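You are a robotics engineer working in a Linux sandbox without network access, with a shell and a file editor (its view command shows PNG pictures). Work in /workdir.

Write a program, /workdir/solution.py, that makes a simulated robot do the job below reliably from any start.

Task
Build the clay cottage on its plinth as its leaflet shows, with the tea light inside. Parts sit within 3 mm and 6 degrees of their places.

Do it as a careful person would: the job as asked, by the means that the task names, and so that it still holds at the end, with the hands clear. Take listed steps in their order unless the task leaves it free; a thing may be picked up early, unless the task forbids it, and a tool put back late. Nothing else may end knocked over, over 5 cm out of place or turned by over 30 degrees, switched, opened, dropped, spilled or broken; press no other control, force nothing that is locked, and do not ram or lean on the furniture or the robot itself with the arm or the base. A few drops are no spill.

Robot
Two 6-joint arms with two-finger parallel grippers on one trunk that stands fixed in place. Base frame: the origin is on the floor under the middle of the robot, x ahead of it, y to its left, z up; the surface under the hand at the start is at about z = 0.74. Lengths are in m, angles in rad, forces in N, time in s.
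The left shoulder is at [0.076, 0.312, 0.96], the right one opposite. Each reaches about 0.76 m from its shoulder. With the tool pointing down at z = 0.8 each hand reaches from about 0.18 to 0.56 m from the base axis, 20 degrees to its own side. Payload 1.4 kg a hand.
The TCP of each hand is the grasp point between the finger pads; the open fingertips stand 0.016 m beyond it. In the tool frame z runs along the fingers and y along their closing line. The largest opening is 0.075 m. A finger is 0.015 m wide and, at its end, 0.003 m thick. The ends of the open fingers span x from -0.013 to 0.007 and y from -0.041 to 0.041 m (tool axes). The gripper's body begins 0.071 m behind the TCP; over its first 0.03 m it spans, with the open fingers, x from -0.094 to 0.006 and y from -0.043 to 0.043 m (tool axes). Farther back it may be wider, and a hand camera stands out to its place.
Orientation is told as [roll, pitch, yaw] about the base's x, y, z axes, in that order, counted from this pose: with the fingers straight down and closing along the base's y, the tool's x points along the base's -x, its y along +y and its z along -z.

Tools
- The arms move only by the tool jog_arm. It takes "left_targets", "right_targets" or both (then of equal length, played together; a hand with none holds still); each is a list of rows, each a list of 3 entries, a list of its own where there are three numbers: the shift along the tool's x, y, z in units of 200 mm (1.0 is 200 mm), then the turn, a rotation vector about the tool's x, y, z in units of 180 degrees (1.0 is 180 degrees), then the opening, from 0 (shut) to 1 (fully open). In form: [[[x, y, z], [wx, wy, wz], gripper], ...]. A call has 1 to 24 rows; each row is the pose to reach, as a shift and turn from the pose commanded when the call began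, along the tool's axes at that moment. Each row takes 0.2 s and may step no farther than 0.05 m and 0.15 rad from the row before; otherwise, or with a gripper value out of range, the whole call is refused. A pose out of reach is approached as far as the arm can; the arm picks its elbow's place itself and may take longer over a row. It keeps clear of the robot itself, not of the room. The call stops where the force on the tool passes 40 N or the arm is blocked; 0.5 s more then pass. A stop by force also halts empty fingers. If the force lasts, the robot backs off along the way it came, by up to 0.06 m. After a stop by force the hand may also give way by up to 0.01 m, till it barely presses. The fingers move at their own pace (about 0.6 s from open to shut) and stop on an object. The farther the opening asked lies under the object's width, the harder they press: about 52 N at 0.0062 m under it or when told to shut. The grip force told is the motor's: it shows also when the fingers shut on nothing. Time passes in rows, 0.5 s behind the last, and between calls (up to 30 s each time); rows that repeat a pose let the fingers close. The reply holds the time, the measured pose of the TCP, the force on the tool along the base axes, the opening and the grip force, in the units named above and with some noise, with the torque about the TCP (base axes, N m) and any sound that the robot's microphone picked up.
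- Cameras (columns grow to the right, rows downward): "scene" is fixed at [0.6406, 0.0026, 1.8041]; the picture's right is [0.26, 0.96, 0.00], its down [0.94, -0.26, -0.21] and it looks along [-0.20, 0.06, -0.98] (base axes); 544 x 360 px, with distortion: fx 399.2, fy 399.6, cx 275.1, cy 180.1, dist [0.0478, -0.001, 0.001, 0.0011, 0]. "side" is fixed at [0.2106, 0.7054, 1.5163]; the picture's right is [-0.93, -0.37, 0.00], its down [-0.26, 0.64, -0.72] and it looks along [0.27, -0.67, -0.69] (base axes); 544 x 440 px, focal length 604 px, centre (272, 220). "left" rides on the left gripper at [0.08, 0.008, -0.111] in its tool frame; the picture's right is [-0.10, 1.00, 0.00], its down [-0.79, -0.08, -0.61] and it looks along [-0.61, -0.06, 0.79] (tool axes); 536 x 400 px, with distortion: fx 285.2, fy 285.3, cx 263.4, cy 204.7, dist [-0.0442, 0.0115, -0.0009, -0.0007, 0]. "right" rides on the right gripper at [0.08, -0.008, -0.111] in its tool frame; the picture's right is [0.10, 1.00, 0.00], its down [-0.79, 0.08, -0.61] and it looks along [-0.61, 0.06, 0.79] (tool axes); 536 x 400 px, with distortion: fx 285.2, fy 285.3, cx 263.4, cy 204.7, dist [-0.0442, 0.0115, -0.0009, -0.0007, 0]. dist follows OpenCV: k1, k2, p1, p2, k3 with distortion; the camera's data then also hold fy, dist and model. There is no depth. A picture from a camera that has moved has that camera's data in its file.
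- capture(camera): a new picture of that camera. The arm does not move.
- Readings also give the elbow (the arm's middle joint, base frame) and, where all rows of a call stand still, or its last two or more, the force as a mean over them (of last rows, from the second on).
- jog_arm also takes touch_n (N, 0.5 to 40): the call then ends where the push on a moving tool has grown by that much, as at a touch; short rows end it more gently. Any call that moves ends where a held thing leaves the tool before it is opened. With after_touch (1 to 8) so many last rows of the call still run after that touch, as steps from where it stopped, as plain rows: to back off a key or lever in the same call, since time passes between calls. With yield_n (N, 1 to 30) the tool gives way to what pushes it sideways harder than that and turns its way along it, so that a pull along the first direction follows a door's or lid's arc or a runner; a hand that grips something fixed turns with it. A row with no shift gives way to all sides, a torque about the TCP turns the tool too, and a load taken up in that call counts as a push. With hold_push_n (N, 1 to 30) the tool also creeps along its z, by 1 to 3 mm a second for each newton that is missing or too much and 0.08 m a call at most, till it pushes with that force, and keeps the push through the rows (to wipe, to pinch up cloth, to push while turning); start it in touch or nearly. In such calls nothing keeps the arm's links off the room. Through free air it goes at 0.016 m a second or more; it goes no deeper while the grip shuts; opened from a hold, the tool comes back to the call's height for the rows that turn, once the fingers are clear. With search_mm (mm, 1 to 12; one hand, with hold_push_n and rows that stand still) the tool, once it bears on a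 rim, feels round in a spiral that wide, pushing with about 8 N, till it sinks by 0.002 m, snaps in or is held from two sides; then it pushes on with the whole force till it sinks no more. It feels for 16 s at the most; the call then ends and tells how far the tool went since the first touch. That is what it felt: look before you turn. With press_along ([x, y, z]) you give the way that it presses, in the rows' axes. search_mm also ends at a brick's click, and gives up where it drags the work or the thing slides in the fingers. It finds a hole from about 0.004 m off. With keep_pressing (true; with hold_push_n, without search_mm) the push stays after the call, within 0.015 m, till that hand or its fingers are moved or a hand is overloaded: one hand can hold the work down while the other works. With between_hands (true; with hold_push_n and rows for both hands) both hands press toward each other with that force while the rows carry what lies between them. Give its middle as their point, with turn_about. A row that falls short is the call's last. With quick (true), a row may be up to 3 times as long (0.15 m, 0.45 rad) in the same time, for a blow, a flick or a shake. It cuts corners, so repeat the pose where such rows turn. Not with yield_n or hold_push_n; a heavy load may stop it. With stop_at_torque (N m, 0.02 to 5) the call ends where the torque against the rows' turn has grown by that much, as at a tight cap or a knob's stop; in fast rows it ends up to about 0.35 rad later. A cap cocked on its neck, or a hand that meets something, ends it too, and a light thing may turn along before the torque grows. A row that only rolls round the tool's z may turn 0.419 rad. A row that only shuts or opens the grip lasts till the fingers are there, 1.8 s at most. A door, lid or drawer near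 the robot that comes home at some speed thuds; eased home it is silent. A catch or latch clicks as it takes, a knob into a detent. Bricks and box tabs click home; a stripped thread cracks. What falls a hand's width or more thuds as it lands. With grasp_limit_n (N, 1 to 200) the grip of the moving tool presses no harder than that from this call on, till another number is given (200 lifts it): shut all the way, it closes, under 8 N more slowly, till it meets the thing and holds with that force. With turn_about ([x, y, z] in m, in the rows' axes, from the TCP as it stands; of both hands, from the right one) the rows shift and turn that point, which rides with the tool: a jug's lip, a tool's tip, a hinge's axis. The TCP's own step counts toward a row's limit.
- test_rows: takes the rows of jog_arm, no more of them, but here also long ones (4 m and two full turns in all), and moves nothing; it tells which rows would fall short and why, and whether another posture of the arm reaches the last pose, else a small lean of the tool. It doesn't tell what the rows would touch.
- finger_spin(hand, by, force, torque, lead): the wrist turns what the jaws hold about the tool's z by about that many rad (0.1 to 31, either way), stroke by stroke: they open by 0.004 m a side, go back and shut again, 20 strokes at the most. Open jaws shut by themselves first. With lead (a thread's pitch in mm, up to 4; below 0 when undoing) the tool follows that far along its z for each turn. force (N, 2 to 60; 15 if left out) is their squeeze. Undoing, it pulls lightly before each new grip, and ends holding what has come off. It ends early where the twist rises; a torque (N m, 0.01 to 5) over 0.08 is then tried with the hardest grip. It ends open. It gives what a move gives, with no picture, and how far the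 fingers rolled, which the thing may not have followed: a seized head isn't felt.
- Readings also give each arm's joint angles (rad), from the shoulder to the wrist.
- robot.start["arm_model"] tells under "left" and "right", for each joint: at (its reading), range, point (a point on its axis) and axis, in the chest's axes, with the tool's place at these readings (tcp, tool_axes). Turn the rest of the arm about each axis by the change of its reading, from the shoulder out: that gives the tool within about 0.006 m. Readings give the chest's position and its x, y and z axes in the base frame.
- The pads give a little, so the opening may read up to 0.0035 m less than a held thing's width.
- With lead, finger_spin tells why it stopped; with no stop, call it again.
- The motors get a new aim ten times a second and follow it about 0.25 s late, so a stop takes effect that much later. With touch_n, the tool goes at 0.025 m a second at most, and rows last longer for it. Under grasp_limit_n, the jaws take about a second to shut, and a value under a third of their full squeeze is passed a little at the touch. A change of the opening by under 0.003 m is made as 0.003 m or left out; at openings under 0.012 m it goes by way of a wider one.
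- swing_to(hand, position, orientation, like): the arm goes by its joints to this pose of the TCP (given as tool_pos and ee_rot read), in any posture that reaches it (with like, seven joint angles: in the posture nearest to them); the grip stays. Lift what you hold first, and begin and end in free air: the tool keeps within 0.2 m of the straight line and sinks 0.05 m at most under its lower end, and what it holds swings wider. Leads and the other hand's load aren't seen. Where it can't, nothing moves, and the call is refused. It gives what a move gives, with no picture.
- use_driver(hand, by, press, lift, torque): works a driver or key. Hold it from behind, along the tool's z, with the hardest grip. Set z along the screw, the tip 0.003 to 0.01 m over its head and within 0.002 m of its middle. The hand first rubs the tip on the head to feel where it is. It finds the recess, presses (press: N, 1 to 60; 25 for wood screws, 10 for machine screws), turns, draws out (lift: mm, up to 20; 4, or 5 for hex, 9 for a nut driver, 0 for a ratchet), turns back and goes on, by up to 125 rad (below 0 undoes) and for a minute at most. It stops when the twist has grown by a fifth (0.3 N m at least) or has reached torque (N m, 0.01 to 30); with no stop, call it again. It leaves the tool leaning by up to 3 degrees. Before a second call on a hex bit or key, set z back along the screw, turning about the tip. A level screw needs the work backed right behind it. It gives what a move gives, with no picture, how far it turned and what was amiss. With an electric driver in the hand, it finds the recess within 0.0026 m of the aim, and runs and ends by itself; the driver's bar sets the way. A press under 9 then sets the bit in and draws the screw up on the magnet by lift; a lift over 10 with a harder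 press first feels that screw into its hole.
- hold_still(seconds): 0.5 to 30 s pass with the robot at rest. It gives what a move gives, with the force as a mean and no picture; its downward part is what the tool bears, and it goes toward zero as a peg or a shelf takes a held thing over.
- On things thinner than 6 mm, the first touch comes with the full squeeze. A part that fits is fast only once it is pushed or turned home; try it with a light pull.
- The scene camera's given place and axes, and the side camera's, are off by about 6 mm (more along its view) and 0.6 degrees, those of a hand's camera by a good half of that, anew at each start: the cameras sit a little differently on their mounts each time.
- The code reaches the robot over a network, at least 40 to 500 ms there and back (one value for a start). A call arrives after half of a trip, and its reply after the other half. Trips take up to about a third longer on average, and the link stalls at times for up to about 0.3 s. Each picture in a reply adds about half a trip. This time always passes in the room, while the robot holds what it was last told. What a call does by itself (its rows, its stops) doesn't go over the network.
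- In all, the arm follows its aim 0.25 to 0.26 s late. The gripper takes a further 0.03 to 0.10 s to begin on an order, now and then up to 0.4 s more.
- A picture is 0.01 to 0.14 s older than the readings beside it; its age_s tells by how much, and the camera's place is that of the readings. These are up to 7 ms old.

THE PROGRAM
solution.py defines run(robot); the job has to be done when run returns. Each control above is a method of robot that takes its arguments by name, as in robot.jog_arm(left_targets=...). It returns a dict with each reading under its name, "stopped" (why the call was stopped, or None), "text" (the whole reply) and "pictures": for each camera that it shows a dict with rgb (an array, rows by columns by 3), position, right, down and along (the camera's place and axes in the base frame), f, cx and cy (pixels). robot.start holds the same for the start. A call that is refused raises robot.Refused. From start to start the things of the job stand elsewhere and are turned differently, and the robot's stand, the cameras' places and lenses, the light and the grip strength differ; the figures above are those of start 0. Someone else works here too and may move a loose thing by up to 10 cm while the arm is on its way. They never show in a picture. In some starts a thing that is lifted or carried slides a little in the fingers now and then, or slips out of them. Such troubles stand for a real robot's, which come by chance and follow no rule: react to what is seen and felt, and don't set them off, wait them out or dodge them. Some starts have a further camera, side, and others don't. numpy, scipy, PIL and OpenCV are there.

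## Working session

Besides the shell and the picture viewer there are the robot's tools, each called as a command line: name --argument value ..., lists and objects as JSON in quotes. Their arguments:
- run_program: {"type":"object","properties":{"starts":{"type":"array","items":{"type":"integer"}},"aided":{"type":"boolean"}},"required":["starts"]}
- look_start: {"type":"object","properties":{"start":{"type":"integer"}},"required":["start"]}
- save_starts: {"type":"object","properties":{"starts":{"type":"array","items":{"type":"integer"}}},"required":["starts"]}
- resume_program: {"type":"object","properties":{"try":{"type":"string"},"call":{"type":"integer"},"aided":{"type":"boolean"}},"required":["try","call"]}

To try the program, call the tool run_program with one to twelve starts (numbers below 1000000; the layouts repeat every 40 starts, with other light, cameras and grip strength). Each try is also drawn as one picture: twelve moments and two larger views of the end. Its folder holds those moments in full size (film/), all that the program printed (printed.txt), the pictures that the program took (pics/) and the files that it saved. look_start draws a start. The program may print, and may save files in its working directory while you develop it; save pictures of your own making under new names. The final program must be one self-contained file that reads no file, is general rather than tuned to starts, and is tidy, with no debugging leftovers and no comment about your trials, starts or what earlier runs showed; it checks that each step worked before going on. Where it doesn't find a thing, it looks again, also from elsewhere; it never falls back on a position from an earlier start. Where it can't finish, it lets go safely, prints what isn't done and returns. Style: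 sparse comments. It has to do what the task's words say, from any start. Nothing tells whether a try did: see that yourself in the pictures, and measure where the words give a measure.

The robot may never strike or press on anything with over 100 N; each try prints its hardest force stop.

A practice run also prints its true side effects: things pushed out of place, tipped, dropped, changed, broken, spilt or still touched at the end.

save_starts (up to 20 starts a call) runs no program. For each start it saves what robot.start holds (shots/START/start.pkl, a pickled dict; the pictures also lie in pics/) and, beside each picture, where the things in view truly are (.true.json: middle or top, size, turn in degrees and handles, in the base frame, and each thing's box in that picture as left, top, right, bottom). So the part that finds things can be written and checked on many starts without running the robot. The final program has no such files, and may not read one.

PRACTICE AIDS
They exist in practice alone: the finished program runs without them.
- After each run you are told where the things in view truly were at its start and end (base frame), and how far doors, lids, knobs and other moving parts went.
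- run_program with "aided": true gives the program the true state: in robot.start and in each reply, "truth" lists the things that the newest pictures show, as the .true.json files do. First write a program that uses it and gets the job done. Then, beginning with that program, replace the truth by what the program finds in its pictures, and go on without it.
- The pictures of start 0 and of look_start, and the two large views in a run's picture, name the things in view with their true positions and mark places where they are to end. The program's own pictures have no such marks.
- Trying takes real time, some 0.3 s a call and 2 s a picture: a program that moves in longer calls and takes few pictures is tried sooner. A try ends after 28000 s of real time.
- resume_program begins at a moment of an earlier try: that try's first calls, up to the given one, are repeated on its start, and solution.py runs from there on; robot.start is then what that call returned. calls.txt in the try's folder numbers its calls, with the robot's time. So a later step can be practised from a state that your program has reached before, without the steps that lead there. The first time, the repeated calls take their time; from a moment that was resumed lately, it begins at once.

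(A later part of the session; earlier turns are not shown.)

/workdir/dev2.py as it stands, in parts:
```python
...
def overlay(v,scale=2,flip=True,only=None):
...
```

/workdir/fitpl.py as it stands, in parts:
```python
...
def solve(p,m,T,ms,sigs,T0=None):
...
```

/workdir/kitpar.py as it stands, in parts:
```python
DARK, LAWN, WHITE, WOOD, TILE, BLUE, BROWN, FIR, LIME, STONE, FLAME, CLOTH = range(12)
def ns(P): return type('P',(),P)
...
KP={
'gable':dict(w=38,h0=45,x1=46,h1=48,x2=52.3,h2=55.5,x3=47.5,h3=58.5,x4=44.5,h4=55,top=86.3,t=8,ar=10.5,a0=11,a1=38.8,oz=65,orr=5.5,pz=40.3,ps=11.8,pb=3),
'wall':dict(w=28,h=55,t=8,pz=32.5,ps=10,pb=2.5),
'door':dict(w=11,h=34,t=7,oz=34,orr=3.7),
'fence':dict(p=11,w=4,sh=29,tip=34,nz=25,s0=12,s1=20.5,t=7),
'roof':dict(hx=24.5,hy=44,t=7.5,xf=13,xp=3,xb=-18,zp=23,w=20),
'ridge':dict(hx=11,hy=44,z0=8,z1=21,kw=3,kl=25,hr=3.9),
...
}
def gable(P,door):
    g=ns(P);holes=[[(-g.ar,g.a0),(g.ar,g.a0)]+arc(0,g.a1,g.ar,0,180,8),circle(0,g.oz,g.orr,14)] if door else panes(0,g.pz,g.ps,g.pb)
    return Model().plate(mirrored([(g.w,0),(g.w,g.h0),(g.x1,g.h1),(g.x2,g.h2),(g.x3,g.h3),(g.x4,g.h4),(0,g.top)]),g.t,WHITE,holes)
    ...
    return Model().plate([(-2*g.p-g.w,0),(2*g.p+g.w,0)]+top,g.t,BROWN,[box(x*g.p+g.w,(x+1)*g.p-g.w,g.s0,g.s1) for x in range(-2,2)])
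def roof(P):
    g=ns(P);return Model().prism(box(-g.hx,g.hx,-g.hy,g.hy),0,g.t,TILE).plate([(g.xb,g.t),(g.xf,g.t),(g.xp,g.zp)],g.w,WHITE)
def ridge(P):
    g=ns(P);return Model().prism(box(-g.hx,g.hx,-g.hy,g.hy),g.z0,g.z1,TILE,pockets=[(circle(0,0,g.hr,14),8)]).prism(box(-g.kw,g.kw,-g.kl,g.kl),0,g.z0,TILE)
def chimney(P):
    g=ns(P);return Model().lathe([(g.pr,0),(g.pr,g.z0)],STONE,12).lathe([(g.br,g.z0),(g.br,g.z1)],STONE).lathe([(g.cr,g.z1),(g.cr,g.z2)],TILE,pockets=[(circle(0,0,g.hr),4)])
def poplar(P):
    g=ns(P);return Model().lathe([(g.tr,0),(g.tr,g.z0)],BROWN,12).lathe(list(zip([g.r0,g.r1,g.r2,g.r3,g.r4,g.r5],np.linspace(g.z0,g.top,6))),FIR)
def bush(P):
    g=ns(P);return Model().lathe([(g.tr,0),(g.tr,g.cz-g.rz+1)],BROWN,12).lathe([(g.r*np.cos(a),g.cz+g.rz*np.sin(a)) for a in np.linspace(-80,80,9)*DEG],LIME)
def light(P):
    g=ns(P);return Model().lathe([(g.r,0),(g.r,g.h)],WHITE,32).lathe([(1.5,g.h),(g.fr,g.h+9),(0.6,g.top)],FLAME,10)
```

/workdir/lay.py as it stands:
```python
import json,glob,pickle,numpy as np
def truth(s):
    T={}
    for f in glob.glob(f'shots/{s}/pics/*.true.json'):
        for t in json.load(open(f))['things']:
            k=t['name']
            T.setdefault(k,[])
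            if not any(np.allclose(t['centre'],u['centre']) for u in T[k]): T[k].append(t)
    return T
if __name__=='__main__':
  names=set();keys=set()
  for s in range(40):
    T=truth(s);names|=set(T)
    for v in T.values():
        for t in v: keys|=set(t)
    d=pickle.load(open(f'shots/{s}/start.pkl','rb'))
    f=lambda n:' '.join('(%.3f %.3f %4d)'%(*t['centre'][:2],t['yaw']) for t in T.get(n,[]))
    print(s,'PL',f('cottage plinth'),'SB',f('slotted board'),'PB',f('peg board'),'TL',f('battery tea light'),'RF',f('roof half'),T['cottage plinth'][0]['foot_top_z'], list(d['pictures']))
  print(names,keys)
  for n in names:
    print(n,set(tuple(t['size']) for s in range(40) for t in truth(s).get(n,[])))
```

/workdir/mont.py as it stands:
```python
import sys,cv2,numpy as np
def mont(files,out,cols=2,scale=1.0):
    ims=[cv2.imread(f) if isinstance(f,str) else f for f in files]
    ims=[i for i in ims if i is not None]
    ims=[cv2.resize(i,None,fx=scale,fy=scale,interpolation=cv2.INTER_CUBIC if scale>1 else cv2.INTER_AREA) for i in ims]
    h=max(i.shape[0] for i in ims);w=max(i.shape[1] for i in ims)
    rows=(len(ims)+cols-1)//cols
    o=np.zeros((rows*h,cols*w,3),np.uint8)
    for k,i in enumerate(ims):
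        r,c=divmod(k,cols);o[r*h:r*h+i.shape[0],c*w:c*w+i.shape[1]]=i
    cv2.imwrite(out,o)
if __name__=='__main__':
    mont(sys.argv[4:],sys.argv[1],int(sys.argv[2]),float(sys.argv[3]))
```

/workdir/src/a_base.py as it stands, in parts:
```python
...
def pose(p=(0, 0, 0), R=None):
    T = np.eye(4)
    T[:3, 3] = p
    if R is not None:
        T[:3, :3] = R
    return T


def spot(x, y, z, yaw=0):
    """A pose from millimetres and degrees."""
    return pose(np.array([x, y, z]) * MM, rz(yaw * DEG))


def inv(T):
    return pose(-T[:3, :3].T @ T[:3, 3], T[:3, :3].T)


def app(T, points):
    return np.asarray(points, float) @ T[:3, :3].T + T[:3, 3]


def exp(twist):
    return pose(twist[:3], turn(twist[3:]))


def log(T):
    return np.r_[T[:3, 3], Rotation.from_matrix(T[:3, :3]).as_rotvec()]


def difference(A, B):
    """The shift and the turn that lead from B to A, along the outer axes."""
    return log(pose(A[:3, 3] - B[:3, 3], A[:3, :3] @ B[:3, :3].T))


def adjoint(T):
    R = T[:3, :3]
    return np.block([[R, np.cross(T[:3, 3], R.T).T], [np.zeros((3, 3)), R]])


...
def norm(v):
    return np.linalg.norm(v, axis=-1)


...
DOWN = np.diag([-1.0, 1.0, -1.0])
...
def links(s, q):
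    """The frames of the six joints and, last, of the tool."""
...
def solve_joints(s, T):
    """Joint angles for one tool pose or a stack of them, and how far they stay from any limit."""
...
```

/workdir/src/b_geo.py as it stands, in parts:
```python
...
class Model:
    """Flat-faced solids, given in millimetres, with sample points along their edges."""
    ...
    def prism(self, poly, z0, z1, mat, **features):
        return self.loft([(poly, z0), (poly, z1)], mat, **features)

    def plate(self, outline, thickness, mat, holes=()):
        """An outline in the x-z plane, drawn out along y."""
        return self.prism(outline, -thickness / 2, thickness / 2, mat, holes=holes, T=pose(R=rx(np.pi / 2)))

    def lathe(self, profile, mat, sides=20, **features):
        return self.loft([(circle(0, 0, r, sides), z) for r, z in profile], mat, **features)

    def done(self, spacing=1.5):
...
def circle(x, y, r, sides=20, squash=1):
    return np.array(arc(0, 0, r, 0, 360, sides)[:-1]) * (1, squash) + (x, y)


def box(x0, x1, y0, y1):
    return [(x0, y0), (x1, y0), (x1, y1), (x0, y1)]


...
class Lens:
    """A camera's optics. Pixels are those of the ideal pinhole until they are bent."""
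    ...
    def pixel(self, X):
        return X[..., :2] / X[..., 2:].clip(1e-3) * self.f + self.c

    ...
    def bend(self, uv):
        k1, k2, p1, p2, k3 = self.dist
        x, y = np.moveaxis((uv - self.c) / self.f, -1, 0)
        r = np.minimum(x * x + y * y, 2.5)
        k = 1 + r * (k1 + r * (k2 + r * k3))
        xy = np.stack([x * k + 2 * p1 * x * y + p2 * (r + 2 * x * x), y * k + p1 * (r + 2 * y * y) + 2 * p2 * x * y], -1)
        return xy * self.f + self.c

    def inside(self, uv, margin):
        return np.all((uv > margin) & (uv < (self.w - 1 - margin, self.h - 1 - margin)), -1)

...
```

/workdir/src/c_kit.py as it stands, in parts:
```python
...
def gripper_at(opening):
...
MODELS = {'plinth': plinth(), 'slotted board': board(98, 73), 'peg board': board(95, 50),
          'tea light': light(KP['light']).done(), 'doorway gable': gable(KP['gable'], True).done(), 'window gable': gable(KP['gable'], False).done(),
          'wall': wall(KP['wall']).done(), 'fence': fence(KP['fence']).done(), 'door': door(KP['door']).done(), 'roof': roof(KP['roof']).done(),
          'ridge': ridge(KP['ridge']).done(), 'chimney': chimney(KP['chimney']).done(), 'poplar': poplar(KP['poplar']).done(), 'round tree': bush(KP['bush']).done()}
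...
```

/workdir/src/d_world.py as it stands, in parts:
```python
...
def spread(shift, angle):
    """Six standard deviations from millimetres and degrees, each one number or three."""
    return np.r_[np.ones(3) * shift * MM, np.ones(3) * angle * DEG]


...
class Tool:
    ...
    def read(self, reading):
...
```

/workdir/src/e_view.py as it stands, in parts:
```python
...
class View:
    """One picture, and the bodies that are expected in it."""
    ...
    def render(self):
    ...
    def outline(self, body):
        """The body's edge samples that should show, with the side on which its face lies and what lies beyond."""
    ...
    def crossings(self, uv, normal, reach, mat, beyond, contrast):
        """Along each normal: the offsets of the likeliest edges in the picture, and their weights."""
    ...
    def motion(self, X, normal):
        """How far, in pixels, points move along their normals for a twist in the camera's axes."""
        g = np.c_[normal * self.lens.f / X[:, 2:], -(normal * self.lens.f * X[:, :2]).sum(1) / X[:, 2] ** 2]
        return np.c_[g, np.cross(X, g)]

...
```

run_program --starts '[38,78]'

```text
start 38: the program ran to its end; ended at 335 s after 224 calls; force stops 0; side effects: none; picture: runs/011_start38/film.png
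truly, at the start (base frame, m): cottage plinth middle [0.367, 0.064, 0.747], turned 83.0 degrees; doorway gable middle [0.474, 0.376, 0.789], turned -77.0 degrees; window gable middle [0.498, 0.274, 0.789], turned -77.0 degrees; side wall middle [0.421, 0.363, 0.773], turned -77.0 degrees; side wall middle [0.444, 0.262, 0.773], turned -77.0 degrees; clay door middle [0.391, 0.249, 0.768], turned -77.0 degrees; clay fence middle [0.367, 0.35, 0.763], turned -77.0 degrees; roof half middle [0.559, -0.204, 0.752], turned 107.0 degrees; roof half middle [0.442, -0.173, 0.752], turned 177.0 degrees; roof ridge middle [0.309, -0.119, 0.756], turned -89.0 degrees; chimney middle [0.309, -0.166, 0.763], turned -89.0 degrees; poplar tree middle [0.31, -0.211, 0.78], turned -89.0 degrees; round tree middle [0.31, -0.256, 0.766], turned -89.0 degrees; battery tea light middle [0.234, 0.114, 0.758], turned 120.0 degrees; peg board middle [0.31, -0.186, 0.747], turned -89.0 degrees; slotted board middle [0.433, 0.312, 0.747], turned -77.0 degrees
truly, at the end (base frame, m): cottage plinth middle [0.367, 0.064, 0.747], turned 83.0 degrees; doorway gable middle [0.474, 0.376, 0.789], turned -77.0 degrees; window gable middle [0.498, 0.274, 0.789], turned -77.0 degrees; side wall middle [0.421, 0.363, 0.773], turned -77.0 degrees; side wall middle [0.444, 0.262, 0.773], turned -77.0 degrees; clay door middle [0.391, 0.249, 0.768], turned -77.0 degrees; clay fence middle [0.367, 0.35, 0.763], turned -77.0 degrees; roof half middle [0.559, -0.204, 0.752], turned 107.0 degrees; roof half middle [0.442, -0.173, 0.752], turned 177.0 degrees; roof ridge middle [0.309, -0.119, 0.756], turned -89.0 degrees; chimney middle [0.309, -0.166, 0.763], turned -89.0 degrees; poplar tree middle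 [0.31, -0.211, 0.78], turned -89.0 degrees; round tree middle [0.31, -0.256, 0.766], turned -89.0 degrees; battery tea light middle [0.234, 0.114, 0.758], turned 120.0 degrees; clock movement middle [0.292, -0.461, 0.774], turned -98.0 degrees; slotted board middle [0.433, 0.312, 0.747], turned -77.0 degrees

start 78: the program ran to its end; ended at 326 s after 223 calls; force stops 0; side effects: none; picture: runs/011_start78/film.png
truly, at the start (base frame, m): cottage plinth middle [0.367, 0.064, 0.747], turned 83.0 degrees; doorway gable middle [0.474, 0.376, 0.789], turned -77.0 degrees; window gable middle [0.498, 0.274, 0.789], turned -77.0 degrees; side wall middle [0.421, 0.363, 0.773], turned -77.0 degrees; side wall middle [0.444, 0.262, 0.773], turned -77.0 degrees; clay door middle [0.391, 0.249, 0.768], turned -77.0 degrees; clay fence middle [0.367, 0.35, 0.763], turned -77.0 degrees; roof half middle [0.559, -0.204, 0.752], turned 107.0 degrees; roof half middle [0.442, -0.173, 0.752], turned 177.0 degrees; roof ridge middle [0.309, -0.119, 0.756], turned -89.0 degrees; chimney middle [0.309, -0.166, 0.763], turned -89.0 degrees; poplar tree middle [0.31, -0.211, 0.78], turned -89.0 degrees; round tree middle [0.31, -0.256, 0.766], turned -89.0 degrees; battery tea light middle [0.234, 0.114, 0.758], turned 120.0 degrees; peg board middle [0.31, -0.186, 0.747], turned -89.0 degrees; slotted board middle [0.433, 0.312, 0.747], turned -77.0 degrees
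truly, at the end (base frame, m): cottage plinth middle [0.367, 0.064, 0.747], turned 83.0 degrees; doorway gable middle [0.474, 0.376, 0.789], turned -77.0 degrees; window gable middle [0.498, 0.274, 0.789], turned -77.0 degrees; side wall middle [0.421, 0.363, 0.773], turned -77.0 degrees; side wall middle [0.444, 0.262, 0.773], turned -77.0 degrees; clay door middle [0.391, 0.249, 0.768], turned -77.0 degrees; clay fence middle [0.367, 0.35, 0.763], turned -77.0 degrees; roof half middle [0.559, -0.204, 0.752], turned 107.0 degrees; roof half middle [0.442, -0.173, 0.752], turned 177.0 degrees; roof ridge middle [0.309, -0.119, 0.756], turned -89.0 degrees; chimney middle [0.309, -0.166, 0.763], turned -89.0 degrees; poplar tree middle [0.31, -0.211, 0.78], turned -89.0 degrees; round tree middle [0.31, -0.256, 0.766], turned -89.0 degrees; battery tea light middle [0.234, 0.114, 0.758], turned 120.0 degrees; clock movement middle [0.292, -0.461, 0.774], turned -98.0 degrees; slotted board middle [0.433, 0.312, 0.747], turned -77.0 degrees
```

```bash
cd /workdir; ls -ld --time-style=full-iso runs/01*/ runs/01*/*.txt
```

```text
drwxr-xr-x 4 agent agent  4096 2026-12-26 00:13:06.549090407 +0000 runs/010_start38/
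-rw-r--r-- 1 agent agent  8948 1970-01-01 00:00:00.000000000 +0000 runs/010_start38/calls.txt
-rw-r--r-- 1 agent agent 27324 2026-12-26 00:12:39.333089106 +0000 runs/010_start38/printed.txt
drwxr-xr-x 4 agent agent  4096 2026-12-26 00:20:27.509111488 +0000 runs/011_start38/
-rw-r--r-- 1 agent agent  4327 1970-01-01 00:00:00.000000000 +0000 runs/011_start38/calls.txt
-rw-r--r-- 1 agent agent     0 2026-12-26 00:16:07.825099073 +0000 runs/011_start38/printed.txt
drwxr-xr-x 4 agent agent  4096 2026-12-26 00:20:18.697111067 +0000 runs/011_start78/
-rw-r--r-- 1 agent agent  4307 1970-01-01 00:00:00.000000000 +0000 runs/011_start78/calls.txt
-rw-r--r-- 1 agent agent     0 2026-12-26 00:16:08.005415835 +0000 runs/011_start78/printed.txt
```

```bash
cd /workdir; cat > t.py <<'E'
exec(open('dev2.py').read())
for d in ('runs/011_start38','runs/011_start78'):
    O=pickle.load(open(d+'/log.pkl','rb'));n=len(O)//2
    for part in (O[:n],O[n:]):
        print(d,'q',part[0][2])
        for tag in 'start hold above joint degauss small down x y'.split():
            r=[o for o in part if o[0]==tag]
            e=np.array([difference(links(1,o[2])[-1],o[1]) for o in r])*[1e3,1e3,1e3,57.3,57.3,57.3];q=np.array([o[2]-solve_joints(1,o[1])[0] for o in r])*1e3
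            print('%8s'%tag,e.mean(0).round(1),e.std(0).round(1),'|',q.mean(0).round(0),q.std(0).round(1))
O=pickle.load(open('runs/011_start38/log.pkl','rb'));n=len(O)//2
p0=O[0][1][:3,3];q0=O[0][2]
for o in O[:n]:
    if o[0] in('hold','down','x','y'): print(o[0],((o[1][:3,3]-p0)*1e3).round(1),((links(1,o[2])[-1][:3,3]-p0)*1e3).round(1),((solve_joints(1,o[1])[0]-q0)*1e3).round(0),((o[2]-q0)*1e3).round(0))
E
python3 t.py
```

```text
runs/011_start38 q [0.665 0.794 1.328 0.845 1.592 0.145]
   start [ 0.2  1.8  3.6 -0.3  0.1  0.3] [0. 0. 0. 0. 0. 0.] | [ -5. -10.   4.   5.  -4.   1.] [0. 0. 0. 0. 0. 0.]
    hold [ 0.2  1.7  3.6 -0.3  0.1  0.4] [0. 0. 0. 0. 0. 0.] | [ -5. -10.   4.   5.  -4.   3.] [0. 0. 0. 0. 0. 0.]
   above [ 0.8 -0.6  2.8 -0.4 -0.1  0. ] [0.7 0.5 1.  0.1 0.1 0.1] | [-2. -5. -3.  3. -4. -1.] [1.4 2.9 3.  1.5 0.4 2.1]
   joint [ 1.3 -1.2  4.3 -0.3 -0.6  0.1] [0.9 0.5 0.9 0.1 0.1 0.2] | [  1. -10.  -1.  -1.   3.   2.] [2.  3.  4.3 3.3 1.7 3.1]
 degauss [-0.8  1.3 -1.1  0.2  0.1  0. ] [0.8 0.7 1.3 0.1 0.2 0.1] | [-1. -1.  6. -2.  2. -0.] [1.5 2.5 5.1 3.9 1.5 1.6]
   small [ 0.1  0.6 -1.   0.1 -0.1  0. ] [0.6 0.5 0.8 0.1 0.1 0.1] | [-0.  0.  4. -4.  2. -0.] [1.3 3.  3.8 2.2 0.7 1.3]
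    down [ 0.6  0.1  2.3 -0.1 -0.3  0.1] [0.6 0.6 1.7 0.1 0.2 0.1] | [-0. -7.  3. -2.  3.  1.] [1.1 3.9 2.2 1.8 0.7 0.5]
       x [-0.1 -0.1  2.3 -0.2 -0.4  0.1] [0.5 0.9 0.4 0.1 0.1 0. ] | [  1. -12.  12.  -8.   2.   3.] [1.7 1.3 2.5 3.3 0.7 1.4]
       y [ 0.3 -1.1  0.9 -0.2 -0.4  0.2] [0.7 0.4 0.8 0.1 0.1 0.1] | [ 2. -5.  5. -8.  3.  5.] [1.  4.2 5.  2.6 0.5 1.1]
runs/011_start38 q [0.538 0.843 1.278 1.019 1.576 1.222]
   start [-0.5 -0.7 -0.1  0.1 -0.2 -0.7] [0. 0. 0. 0. 0. 0.] | [ 3. -1.  1. -2.  3. -8.] [0. 0. 0. 0. 0. 0.]
    hold [ 0.4  0.4 -0.  -0.  -0.1 -0.4] [0. 0. 0. 0. 0. 0.] | [-1. -1.  1. -2.  1. -7.] [0. 0. 0. 0. 0. 0.]
   above [ 1.   0.2  1.8 -0.  -0.2 -0.1] [0.7 0.8 1.4 0.1 0.2 0.1] | [-1. -2. -5.  4.  1. -4.] [1.5 3.  3.2 1.4 0.  2.1]
   joint [ 1.3 -0.4  2.3  0.  -0.6  0.1] [0.5 1.  0.9 0.1 0.2 0.2] | [ 1. -7.  1. -3.  5.  3.] [2.  2.9 4.1 2.7 1.9 3.1]
 degauss [ 0.   0.5 -0.9  0.   0.1 -0.1] [1.2 0.6 0.9 0.1 0.2 0.1] | [-1.  2.  0. -1. -0. -2.] [1.4 2.8 5.3 3.  1.6 2.2]
   small [ 0.4  0.  -1.2  0.   0.1 -0. ] [0.8 0.7 1.  0.1 0.2 0.1] | [-0.  5. -3. -0. -0. -1.] [1.4 3.5 4.3 2.1 0.  1.8]
    down [ 0.8 -0.3  1.8 -0.1 -0.1  0. ] [0.8 0.6 1.9 0.1 0.2 0.1] | [-0. -2. -4.  3. -0. -0.] [1.  3.2 2.7 2.3 0.  0. ]
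       x [ 0.4 -0.6  1.6 -0.1 -0.3  0.1] [0.5 0.5 0.7 0.  0.1 0.1] | [ 1. -5.  3. -2.  1.  2.] [1.2 1.7 3.3 2.6 0.4 1.7]
       y [ 0.2 -1.4  0.1  0.  -0.1  0.1] [0.6 0.4 0.9 0.1 0.2 0.1] | [ 3.  1. -3.  0.  1.  4.] [1.  3.5 3.  3.  0.  0.8]
runs/011_start78 q [0.665 0.791 1.349 0.829 1.593 0.15 ]
   start [-1.7  3.2 -0.2 -0.2  0.1  0.6] [0. 0. 0. 0. 0. 0.] | [ -5. -13.  25. -11.  -3.   6.] [0. 0. 0. 0. 0. 0.]
    hold [-0.5  2.3  0.6 -0.3 -0.   0.6] [0. 0. 0. 0. 0. 0.] | [ -5. -12.  20. -11.  -3.   6.] [0. 0. 0. 0. 0. 0.]
   above [ 0.6  0.   2.4 -0.2  0.   0.1] [0.8 0.7 1.2 0.1 0.2 0.1] | [-2. -4. -3.  4. -3.  1.] [1.4 3.  3.5 2.2 0.4 2.6]
   joint [ 0.7 -1.3  3.5 -0.1 -0.5  0.1] [0.6 0.8 0.8 0.1 0.2 0.1] | [ 3. -7. -2.  1.  5.  4.] [1.4 3.6 5.9 4.1 1.2 2.6]
 degauss [-0.7  1.2 -0.9  0.2  0.2  0. ] [0.7 0.5 0.9 0.1 0.1 0.1] | [-1.  1.  2.  2.  1. -1.] [1.2 2.  3.3 2.2 1.6 1.9]
   small [0.  0.7 0.1 0.2 0.2 0. ] [0.9 0.6 1.1 0.1 0.1 0.1] | [-1.  3. -5.  7.  1. -1.] [1.  3.2 5.1 2.3 0.3 1.2]
    down [ 1.   0.5  2.4  0.  -0.   0.1] [0.4 0.3 1.  0.1 0.1 0. ] | [-2. -2. -8.  9.  1. -1.] [0.7 2.9 2.3 2.  0.  0.7]
       x [-0.5  0.2  2.  -0.  -0.1  0.1] [0.9 0.4 0.9 0.1 0.1 0. ] | [ 1. -7.  4.  1.  1.  2.] [1.6 1.6 5.2 3.9 0.4 1.4]
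       y [ 0.  -0.8  1.1  0.1 -0.1  0.1] [0.6 0.6 0.9 0.1 0.1 0.1] | [ 2. -1. -3.  3.  3.  3.] [0.7 4.9 6.3 3.4 0.5 1.2]
runs/011_start78 q [0.538 0.846 1.267 1.028 1.576 1.225]
   start [-0.6 -0.5 -0.6  0.1 -0.1 -0.3] [0. 0. 0. 0. 0. 0.] | [ 3.  0.  1. -2.  3. -3.] [0. 0. 0. 0. 0. 0.]
    hold [-0.3 -0.1 -0.5  0.  -0.1 -0.2] [0. 0. 0. 0. 0. 0.] | [ 1.  0.  1. -2.  1. -3.] [0. 0. 0. 0. 0. 0.]
   above [ 0.1 -0.3  1.6  0.  -0.1 -0. ] [0.9 0.8 1.  0.1 0.2 0.1] | [ 1. -3. -2.  3.  1.  0.] [1.9 2.4 3.6 2.1 0.  2.3]
   joint [-0.  -0.7  1.7 -0.1 -0.4 -0. ] [0.9 0.5 0.9 0.1 0.2 0.1] | [ 2. -8.  6. -5.  2.  2.] [1.8 2.  3.  3.2 1.3 3. ]
 degauss [-1.1  1.3 -1.7  0.2  0.2 -0.1] [1.1 0.7 1.2 0.2 0.2 0.1] | [-1.  0.  6. -2.  1. -2.] [1.  1.8 4.2 2.4 1.7 1.6]
   small [-0.5  0.7 -1.6  0.1  0.2  0. ] [0.8 0.6 1.2 0.1 0.2 0.1] | [-1.  2.  3. -1.  0. -1.] [1.3 3.7 4.  2.4 0.  1.7]
    down [ 0.4  0.1  1.7 -0.1 -0.1 -0. ] [0.8 0.4 1.7 0.1 0.2 0. ] | [-1. -4.  0.  1.  0. -1.] [1.1 3.  2.3 1.9 0.  0.7]
       x [-0.3 -0.1  0.8 -0.1 -0.2  0.1] [0.4 0.5 0.7 0.1 0.1 0.1] | [ 1. -6.  8. -6.  0.  2.] [1.  1.7 2.2 2.7 0.  1.5]
       y [-0.6 -0.7  0.3 -0.  -0.1  0.1] [0.9 0.5 1.5 0.1 0.2 0.1] | [ 2. -3.  3. -2.  0.  4.] [1.4 3.6 1.9 1.4 0.  0.7]
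hold [0. 0. 0.] [0.2 1.7 3.6] [ 5. 10. -4. -5.  4. -1.] [0. 0. 0. 0. 0. 2.]
hold [0. 0. 0.] [0.2 1.7 3.6] [ 5. 10. -4. -5.  4. -1.] [0. 0. 0. 0. 0. 2.]
hold [0. 0. 0.] [0.2 1.7 3.6] [ 5. 10. -4. -5.  4. -1.] [0. 0. 0. 0. 0. 2.]
down [0. 0. 0.] [ 0.1  0.5 -1.2] [ 5. 10. -4. -5.  4. -1.] [ 5. 11.  0. -9.  7.  0.]
down [ 0.  0. -1.] [ 0.2  0.5 -1.6] [ 5. 12. -2. -8.  4. -1.] [  5.  11.   2. -12.   7.   0.]
down [ 0.  0. -2.] [ 0.   0.6 -2.1] [  5.  13.  -0. -11.   4.  -1.] [  5.  11.   4. -14.   7.   0.]
down [ 0.  0. -3.] [ 0.2  0.5 -2.4] [  5.  14.   2. -14.   4.  -1.] [  5.  11.   5. -16.   7.   0.]
down [ 0.  0. -4.] [ 0.2  0.5 -2.4] [  5.  16.   3. -17.   4.  -1.] [  5.  11.   5. -16.   7.   0.]
down [ 0.  0. -5.] [ 0.7  0.  -2.4] [  5.  17.   5. -20.   4.  -1.] [  5.  11.   5. -19.   7.   0.]
down [ 0.  0. -6.] [ 0.5  0.2 -3.8] [  5.  19.   7. -23.   4.  -1.] [  5.  11.  11. -26.   7.   0.]
down [ 0.  0. -7.] [-0.  -0.5 -3.8] [  5.  20.   8. -26.   4.  -1.] [  7.  11.  11. -26.   7.   0.]
down [ 0.  0. -8.] [ 0.3 -0.8 -4.2] [  5.  21.  10. -29.   4.  -1.] [  7.  12.  11. -28.   7.   0.]
down [ 0.  0. -9.] [ 1.8  0.  -4.9] [  5.  23.  12. -32.   4.  -1.] [  3.  12.  14. -35.   5.  -2.]
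down [  0.   0. -10.] [ 1.3 -0.5 -6.7] [  5.  24.  13. -36.   4.  -1.] [  5.  16.  14. -37.   7.   0.]
down [  0.   0. -11.] [ 1.  -0.2 -7.8] [  5.  26.  15. -39.   4.  -1.] [  5.  16.  19. -42.   7.   0.]
down [  0.   0. -12.] [ 1.4 -0.5 -7.8] [  5.  27.  16. -42.   4.  -1.] [  5.  16.  19. -44.   7.   0.]
down [  0.   0. -13.] [ 1.5 -0.6 -8.7] [  5.  29.  18. -45.   4.  -1.] [  5.  18.  19. -46.   7.   0.]
down [  0.   0. -14.] [  0.5   0.9 -10.8] [  5.  30.  19. -48.   4.  -1.] [  3.  18.  28. -51.   5.   0.]
down [  0.   0. -15.] [  0.7   1.2 -12.1] [  5.  32.  21. -51.   4.  -1.] [  3.  21.  28. -53.   7.   0.]
x [  0.   0. -15.] [  0.7   1.2 -12.1] [  5.  32.  21. -51.   4.  -1.] [  3.  21.  28. -53.   7.   0.]
x [  0.5   0.  -15. ] [  0.7   1.2 -12.1] [  4.  33.  18. -49.   4.  -1.] [  3.  21.  28. -53.   7.   0.]
x [  1.   0. -15.] [  0.8   1.1 -13.4] [  4.  35.  15. -48.   4.  -2.] [  3.  25.  26. -53.   7.   0.]
x [  1.5   0.  -15. ] [  0.8   1.1 -13.4] [  3.  36.  12. -47.   4.  -3.] [  3.  25.  26. -53.   7.   0.]
x [  2.   0. -15.] [  2.6  -0.1 -12.1] [  2.  38.  10. -46.   4.  -3.] [  2.  26.  19. -53.   5.  -2.]
x [  2.5   0.  -15. ] [  2.2   0.2 -12.8] [  2.  39.   7. -44.   4.  -4.] [  2.  28.  18. -51.   5.  -2.]
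x [  3.   0. -15.] [  3.4  -0.7 -12.7] [  1.  41.   4. -43.   3.  -5.] [  2.  30.  14. -53.   5.  -2.]
x [  3.5   0.  -15. ] [  3.4  -0.7 -12.7] [  0.  43.   1. -42.   3.  -5.] [  2.  30.  14. -53.   5.  -2.]
x [  4.   0. -15.] [  4.   -1.1 -12.8] [ -0.  44.  -2. -40.   3.  -6.] [  2.  33.   9. -51.   5.  -2.]
x [  4.5   0.  -15. ] [  4.   -1.1 -12.8] [ -1.  46.  -5. -39.   3.  -7.] [  2.  33.   9. -51.   5.  -2.]
x [  5.   0. -15.] [  4.   -1.1 -12.8] [ -2.  47.  -8. -38.   3.  -7.] [  2.  33.   9. -51.   5.  -2.]
x [  5.5   0.  -15. ] [  4.9  -0.6 -12.5] [ -2.  49. -11. -37.   3.  -8.] [  0.  35.   4. -47.   5.  -4.]
y [  5.5   0.  -15. ] [  5.   -0.7 -13.3] [ -2.  49. -11. -37.   3.  -8.] [  0.  37.   4. -49.   5.  -4.]
y [  5.5   0.5 -15. ] [  5.   -0.7 -13.3] [ -3.  48.  -8. -38.   3.  -9.] [  0.  37.   4. -49.   5.  -4.]
y [  5.5   1.  -15. ] [  5.   -0.7 -13.3] [ -4.  46.  -6. -39.   3. -10.] [  0.  37.   4. -49.   5.  -4.]
y [  5.5   1.5 -15. ] [  5.6   0.  -13.3] [ -5.  45.  -4. -40.   2. -10.] [ -2.  37.   4. -49.   5.  -5.]
y [  5.5   2.  -15. ] [  6.2   0.8 -13.3] [ -6.  44.  -2. -41.   2. -11.] [ -4.  37.   4. -49.   5.  -5.]
y [  5.5   2.5 -15. ] [  5.9   1.  -13.6] [ -7.  43.   1. -42.   2. -12.] [ -4.  37.   5. -49.   5.  -5.]
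y [  5.5   3.  -15. ] [  5.2   2.3 -14.5] [ -7.  41.   3. -43.   2. -13.] [ -5.  37.   9. -49.   5.  -9.]
y [  5.5   3.5 -15. ] [  6.2   2.7 -14.5] [ -8.  40.   5. -44.   2. -14.] [ -7.  37.   9. -51.   5.  -9.]
y [  5.5   4.  -15. ] [  6.8   3.5 -14.5] [ -9.  39.   7. -45.   2. -15.] [ -9.  37.   9. -51.   5. -12.]
y [  5.5   4.5 -15. ] [  6.8   3.5 -14.5] [-10.  38.  10. -46.   2. -15.] [ -9.  37.   9. -51.   5. -11.]
y [  5.5   5.  -15. ] [  6.8   3.5 -14.5] [-11.  37.  12. -47.   1. -16.] [ -9.  37.   9. -51.   5. -11.]
y [  5.5   5.5 -15. ] [  5.3   4.6 -16.2] [-12.  35.  14. -48.   1. -17.] [ -9.  37.  16. -53.   5. -12.]
```

```bash
cd /workdir; python3 - <<'E'
from lay import truth
import collections
S=collections.defaultdict(collections.Counter)
for s in range(40):
    for n,v in truth(s).items():
        for t in v: S[n][(tuple(t['size']),tuple(t['foot_top_z']))]+=1
for n,c in S.items(): print(n,c.most_common(3))
print(truth(0)['roof half'])
E
python3 - <<'E'
s=open('/workdir/kitpar.py').read()
a=s.index("'roof':dict");b=s.index("}\ndef gable")
s=s[:a]+"""'roof':dict(hx=24.5,hy=44,z0=1,t=7.5,xf=13,xp=3,xb=-18,zp=23,w=20,p0=-17,p1=13,py=26),
'ridge':dict(hx=11,hy=44,z0=9,z1=21,kw=3.2,kl=26,hr=3.6),
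'chimney':dict(pr=3.1,z0=8,br=8.7,br1=8.5,z1=26,cr=9,z2=32,hr=6),
'poplar':dict(tr=4,z0=16,r0=7,z1=24,r1=12,z2=38,r2=12,z3=52,r3=10.5,z4=64,r4=6,r5=1,top=72),
'bush':dict(tr=4,z0=12,r0=10,z1=19,r1=16,z2=30,r2=16,z3=38,r3=13,r4=6,top=44),
'light':dict(r=19,h=17,fr=3.5,fz=25,top=36),
"""+s[b:]
a=s.index("def roof")
s=s[:a]+"""def roof(P):
    g=ns(P);return Model().prism(box(-g.hx,g.hx,-g.hy,g.hy),g.z0,g.t,TILE).plate([(g.xb,g.t),(g.xf,g.t),(g.xp,g.zp)],g.w,WHITE).prism(box(g.p0,g.p1,-g.py,g.py),0,g.z0,TILE)
def ridge(P):
    g=ns(P);return Model().prism(box(-g.hx,g.hx,-g.hy,g.hy),g.z0,g.z1,TILE,pockets=[(circle(0,0,g.hr,14),8)]).prism(box(-g.kw,g.kw,-g.kl,g.kl),0,g.z0,TILE)
def peg(r,h): return [(r-1,0),(r,1.2),(r,h)]
def chimney(P):
    g=ns(P);return Model().lathe(peg(g.pr,g.z0),STONE,12).lathe([(g.br,g.z0),(g.br1,g.z1)],STONE).lathe([(g.cr,g.z1),(g.cr,g.z2)],TILE,pockets=[(circle(0,0,g.hr),4)])
def poplar(P):
    g=ns(P);return Model().lathe(peg(g.tr,g.z0),BROWN,12).lathe([(g.r0,g.z0),(g.r1,g.z1),(g.r2,g.z2),(g.r3,g.z3),(g.r4,g.z4),(g.r5,g.top)],FIR)
def bush(P):
    g=ns(P);return Model().lathe(peg(g.tr,g.z0),BROWN,12).lathe([(g.r0,g.z0),(g.r1,g.z1),(g.r2,g.z2),(g.r3,g.z3),(g.r4,g.top)],LIME,24)
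def light(P):
    g=ns(P);return Model().lathe([(g.r,0),(g.r,g.h)],WHITE,32).lathe([(1.5,g.h),(g.fr,g.fz),(0.6,g.top)],FLAME,10)
"""
open('/workdir/kitpar.py','w').write(s)
E
cat > fitpart.py <<'E'
exec(open('/workdir/dev2.py').read())
class Fix:
    known=True
    def __init__(s,name,T,model=None): s.name,s.T,s.model=name,T,model
def mkview(o):
    B={n:Fix(n,T.copy(),MODELS[n.rstrip(' 12')]) for n,T in o['bodies'].items() if n!='leaflet'}
    v=View(Fix('c',o['C']),o['pic'],list(B.values()),[Fix('g',T,gripper_at(round(w,4))) for T,w in o['hands']]);v.B=B;return v
def fitpart(name,build,par,free,views,sd=(1.5,2),damp=1.0,sched=((8,(4,3,2)),(5,(2,1.5,1)),(4,(1.5,1)),(3,(1,0.7)),(3,(1,0.7)))):
    for v in views: v.T0=v.B[name].T.copy()
    for R,sigs in sched:
        m=build(par).done(1.0);dV=[]
        for k in free:
            D=(np.array(build({**par,k:par[k]+0.01}).verts)-m.verts)/0.01;dV.append(D[m.ends[:,0]]*(1-m.share)+D[m.ends[:,1]]*m.share)
        dV=np.array(dV);H=np.eye(len(free))*damp;g=np.zeros(len(free));st=[]
        for v in views:
            b=v.B[name];b.model=m;v.render();i,n,mat,be,co,wo=v.outline(b)
            if len(i)<10: st.append((0,0));continue
            C=inv(v.camera.T);uv=v.lens.pixel(app(C@b.T,m.points[i]));off,w=v.crossings(uv,n,R,mat,be,co)
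            L=np.diag(1/spread(*getattr(v,'sd',sd)))
            for sg in sigs:
                T=C@b.T;X=app(T,m.points[i]);e=off-((v.lens.pixel(X)-uv)*n).sum(1)[:,None];k=w*np.exp(-0.5*(e/sg)**2);k/=k.sum(1,keepdims=True)+0.08
                W=k.sum(1);r=(k*e).sum(1)/W.clip(1e-9);J0=v.motion(X,n);J=J0@adjoint(T);sw=np.sqrt(W*wo)[:,None]/sg
                Jw=np.r_[J*sw,L];rw=np.r_[r*sw[:,0],L@log(inv(b.T)@v.T0)];x=np.linalg.lstsq(Jw,rw,rcond=None)[0];b.T=b.T@exp(x)
            A=np.r_[np.einsum('knc,nc->nk',dV[:,i],J0[:,:3]@T[:3,:3])*sw,np.zeros((6,len(free)))]
            A-=Jw@np.linalg.lstsq(Jw,A,rcond=None)[0];H+=A.T@A;g+=A.T@rw;st.append((W.mean(),np.sqrt((W*r*r).sum()/W.sum())))
        x=np.linalg.solve(H,g)
        for k,val in zip(free,x): par[k]+=val
    print(name,np.mean(st,0),', '.join('%s=%.2f(%.2f)'%(k,par[k],s) for k,s in zip(free,np.sqrt(np.diag(np.linalg.inv(H))))))
    m=build(par).done()
    for v in views: v.B[name].model=m
def crops(name,views,scale=3,size=130):
    out=[]
    for v in views:
        b=v.B[name];im=overlay(v,scale,False,[b]);x,y=np.int32(v.lens.bend(v.lens.pixel(app(inv(v.camera.T)@b.T,b.model.middle)))*scale);h=size*scale//2
        out.append(cv2.copyMakeBorder(im,600,600,600,600,cv2.BORDER_CONSTANT)[y+600-h:y+600+h,x+600-h:x+600+h][::-1,::-1].copy())
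    return out
A=pickle.load(open('runs/010_start38/log.pkl','rb'))
def seen(o,name,dmax=0.3):
    X=app(inv(o['C'])@o['bodies'][name],MODELS[name.rstrip(' 12')].middle);l=Lens(o['pic']);return X[2]>0.05 and norm(X)<dmax and l.inside(l.pixel(X),10)
E
cat > t.py <<'E'
exec(open('fitpart.py').read())
ims=[]
for name,key,build,free in [('round tree','bush',bush,'z0 r0 z1 r1 z2 r2 z3 r3 r4'),('poplar','poplar',poplar,'z0 r0 z1 r1 z2 r2 z3 r3 z4 r4 r5'),('chimney','chimney',chimney,'pr z0 br br1 z1 cr hr')]:
    O=[o for o in A if seen(o,name) and not(name=='round tree' and (o['tag'][1]=='roof 2' or o['tag'][0]=='after' and o['tag'][1]==name))]
    V=[mkview(o) for o in O]
    for o,v in zip(O,V):
        if o['tag'][1]==name=='round tree' and o['tag'][0]!='pre':
            h=o['hands'][1][0];v.B[name].T=h@inv(spot(0,0,34)@pose(R=DOWN))
            if o['tag'][0]=='show': v.B[name].T=o['bodies'][name]@spot(3,0,-9);v.sd=(3,4)
    print([o['tag'][:2] for o in O])
    fitpart(name,build,KP[key],free.split(),V)
    ims+=crops(name,[v for o,v in zip(O,V) if o['tag'][1]==name][:4],3,140)
mont(ims,'v/a.png',4)
E
python3 t.py
```

```text
cottage plinth [(((0.215, 0.136, 0.014), (0.74, 0.754)), 40)]
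doorway gable [(((0.105, 0.008, 0.086), (0.746, 0.833)), 40)]
window gable [(((0.105, 0.008, 0.086), (0.746, 0.832)), 40)]
side wall [(((0.056, 0.008, 0.055), (0.746, 0.801)), 80)]
clay door [(((0.022, 0.007, 0.045), (0.746, 0.791)), 40)]
clay fence [(((0.052, 0.007, 0.034), (0.746, 0.78)), 40)]
roof half [(((0.049, 0.088, 0.023), (0.74, 0.763)), 80)]
roof ridge [(((0.022, 0.088, 0.021), (0.746, 0.767)), 40)]
chimney [(((0.019, 0.019, 0.032), (0.747, 0.779)), 40)]
poplar tree [(((0.025, 0.025, 0.072), (0.744, 0.816)), 40)]
round tree [(((0.033, 0.033, 0.044), (0.744, 0.788)), 40)]
battery tea light [(((0.038, 0.038, 0.036), (0.74, 0.776)), 40)]
peg board [(((0.19, 0.1, 0.015), (0.74, 0.755)), 33)]
slotted board [(((0.196, 0.146, 0.015), (0.74, 0.755)), 29)]
clock movement [(((0.056, 0.072, 0.068), (0.74, 0.808)), 13)]
sunflower dial [(((0.173, 0.173, 0.019), (0.74, 0.759)), 5)]
[{'name': 'roof half', 'centre': [0.644, -0.097, 0.752], 'size': [0.049, 0.088, 0.023], 'yaw': -143.0, 'tilt': 0, 'foot_top_z': [0.74, 0.763], 'box': [202, 165, 235, 200]}, {'name': 'roof half', 'centre': [0.652, -0.275, 0.752], 'size': [0.049, 0.088, 0.023], 'yaw': -162.0, 'tilt': 0, 'foot_top_z': [0.74, 0.763], 'box': [237, 117, 263, 145]}]
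[('pre', 'ridge'), ('held', 'ridge'), ('back', 'ridge'), ('after', 'ridge'), ('pre', 'poplar'), ('held', 'poplar'), ('back', 'poplar'), ('after', 'poplar'), ('pre', 'round tree'), ('held', 'round tree'), ('show', 'round tree'), ('back', 'round tree')]
round tree [0.845 0.299] z0=14.26(0.37), r0=10.06(0.36), z1=21.48(0.40), r1=15.66(0.11), z2=31.50(0.60), r2=16.19(0.08), z3=36.71(0.37), r3=15.29(0.14), r4=6.39(0.90)
[('pre', 'ridge'), ('held', 'ridge'), ('back', 'ridge'), ('after', 'ridge'), ('pre', 'chimney'), ('held', 'chimney'), ('back', 'chimney'), ('after', 'chimney'), ('pre', 'poplar'), ('held', 'poplar'), ('show', 'poplar'), ('back', 'poplar'), ('after', 'poplar'), ('pre', 'round tree'), ('held', 'round tree'), ('back', 'round tree'), ('after', 'round tree')]
poplar [0.868 0.236] z0=16.00(0.24), r0=7.05(0.20), z1=22.92(0.25), r1=11.92(0.07), z2=44.96(0.55), r2=12.52(0.06), z3=51.20(0.82), r3=11.40(0.18), z4=61.84(0.38), r4=8.86(0.15), r5=2.83(0.19)
[('pre', 'ridge'), ('held', 'ridge'), ('back', 'ridge'), ('after', 'ridge'), ('pre', 'chimney'), ('held', 'chimney'), ('show', 'chimney'), ('back', 'chimney'), ('after', 'chimney'), ('pre', 'poplar'), ('held', 'poplar'), ('back', 'poplar'), ('after', 'poplar'), ('held', 'round tree'), ('back', 'round tree'), ('after', 'round tree')]
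chimney [0.647 0.441] pr=3.15(0.09), z0=8.55(0.16), br=8.21(0.08), br1=9.42(0.16), z1=27.28(0.15), cr=9.52(0.04), hr=5.34(0.04)
```

View /workdir/v/a.png

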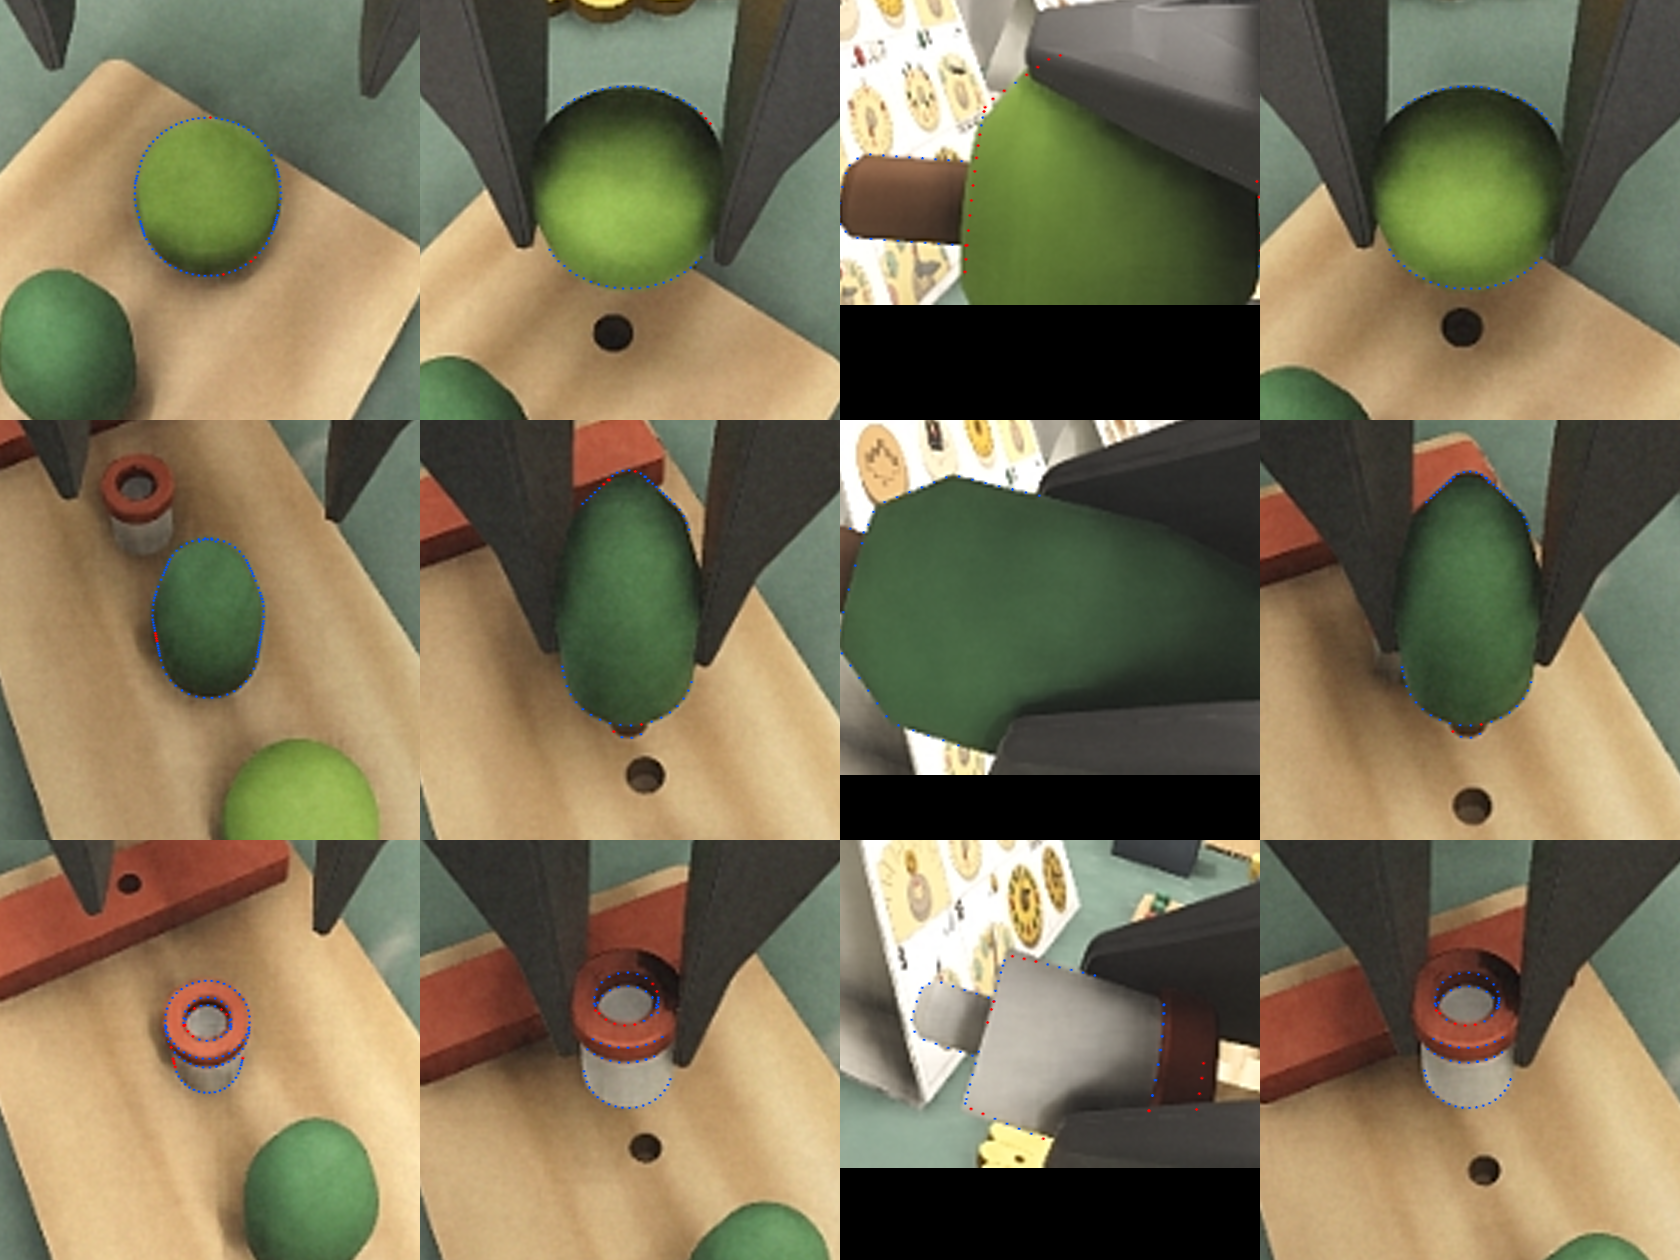

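```bash
cd /workdir; python3 - <<'E'
s=open('/workdir/kitpar.py').read()
s=s.replace("'chimney':dict(pr=3.1,z0=8,br=8.7,br1=8.5,z1=26,cr=9,z2=32,hr=6)","'chimney':dict(pr=3.15,z0=8,br=8.7,z1=27,cr=9.5,z2=32,hr=5.35)")
s=s.replace("(g.br1,g.z1)],STONE).lathe([(g.cr,g.z1),(g.cr,g.z2)],TILE,pockets=[(circle(0,0,g.hr),4)])","(g.br,g.z1)],STONE).lathe([(g.cr,g.z1),(g.cr,g.z2)],TILE,holes=[circle(0,0,g.hr)])")
s=s.replace("z0=16,r0=7,z1=24,r1=12,z2=38,r2=12,z3=52,r3=10.5,z4=64,r4=6,r5=1,top=72","z0=16,r0=7,z1=23,r1=12,z2=45,r2=12.4,z3=52,r3=11.3,z4=62,r4=8.7,r5=2.8,top=72")
s=s.replace("z0=12,r0=10,z1=19,r1=16,z2=30,r2=16,z3=38,r3=13,r4=6,top=44","z0=13.5,r0=10,z1=20,r1=15.8,z2=31.5,r2=16.2,z3=36.7,r3=15.3,r4=6.4,top=44")
open('/workdir/kitpar.py','w').write(s)
E
cat > t.py <<'E'
exec(open('fitpart.py').read())
ims=[]
for name,key,build,free in [('chimney','chimney',chimney,'pr z0 br z1 cr hr'),('ridge','ridge',ridge,'hx z0 z1 kw kl hr'),('roof 2','roof',roof,'hx t xf xp xb zp w'),('tea light','light',light,'h fr fz top')]:
    O=[o for o in A if seen(o,name,0.25)]
    V=[mkview(o) for o in O]
    fitpart(name,build,KP[key],free.split(),V)
    ims+=crops(name,[v for o,v in zip(O,V) if o['tag'][1]==name][:4],2,210)
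mont(ims,'v/a.png',4)
for name,key,build,free in [('doorway gable','gable',lambda P:gable(P,True),'h0 x1 h1 x2 h2 x3 h3 x4 h4 ar a0 a1 oz orr'),('window gable','gable',lambda P:gable(P,False),'h0 x1 h1 x2 h2 x3 h3 x4 h4 pz ps pb'),('wall 1','wall',wall,'pz ps pb'),('fence','fence',fence,'p w sh nz s0 s1'),('door','door',door,'h oz orr')]:
    O=[o for o in A if seen(o,name,0.25)]
    fitpart(name,build,KP[key],free.split(),[mkview(o) for o in O],sched=((4,(1.5,1)),(3,(1,0.7)),(3,(1,0.7))))
E
python3 t.py
```

```text
chimney [0.709 0.325] pr=3.14(0.09), z0=8.47(0.16), br=8.54(0.07), z1=27.04(0.12), cr=9.54(0.04), hr=5.04(0.04)
ridge [0.799 0.336] hx=10.98(0.04), z0=8.88(0.08), z1=21.46(0.16), kw=2.69(0.09), kl=26.36(0.18), hr=3.13(0.09)
roof 2 [0.85 0.43] hx=24.09(0.06), t=8.40(0.15), xf=11.78(0.11), xp=3.80(0.68), xb=-15.08(0.13), zp=22.04(0.67), w=19.79(0.16)
tea light [0.695 0.309] h=16.48(0.22), fr=4.30(0.10), fz=25.41(0.44), top=35.44(0.37)
doorway gable [0.489 0.561] h0=42.89(0.51), x1=44.49(0.72), h1=47.56(0.62), x2=52.58(0.18), h2=54.73(0.23), x3=46.99(0.32), h3=58.60(0.32), x4=42.88(0.30), h4=53.39(0.29), ar=9.88(0.13), a0=9.66(0.66), a1=38.91(0.37), oz=64.39(0.43), orr=5.58(0.26)
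window gable [0.388 0.72 ] h0=43.10(0.67), x1=43.25(0.75), h1=48.85(0.72), x2=51.52(0.20), h2=56.48(0.32), x3=45.37(0.32), h3=59.58(0.34), x4=43.08(0.29), h4=52.96(0.35), pz=41.52(0.31), ps=10.50(0.21), pb=3.86(0.23)
wall 1 [0.753 0.378] pz=32.57(0.15), ps=10.07(0.10), pb=2.48(0.12)
fence [0.702 0.527] p=11.07(0.04), w=3.90(0.03), sh=30.75(0.17), nz=24.52(0.17), s0=11.62(0.15), s1=20.45(0.16)
door [0.883 0.283] h=33.89(0.36), oz=33.64(0.91), orr=2.82(0.77)
```

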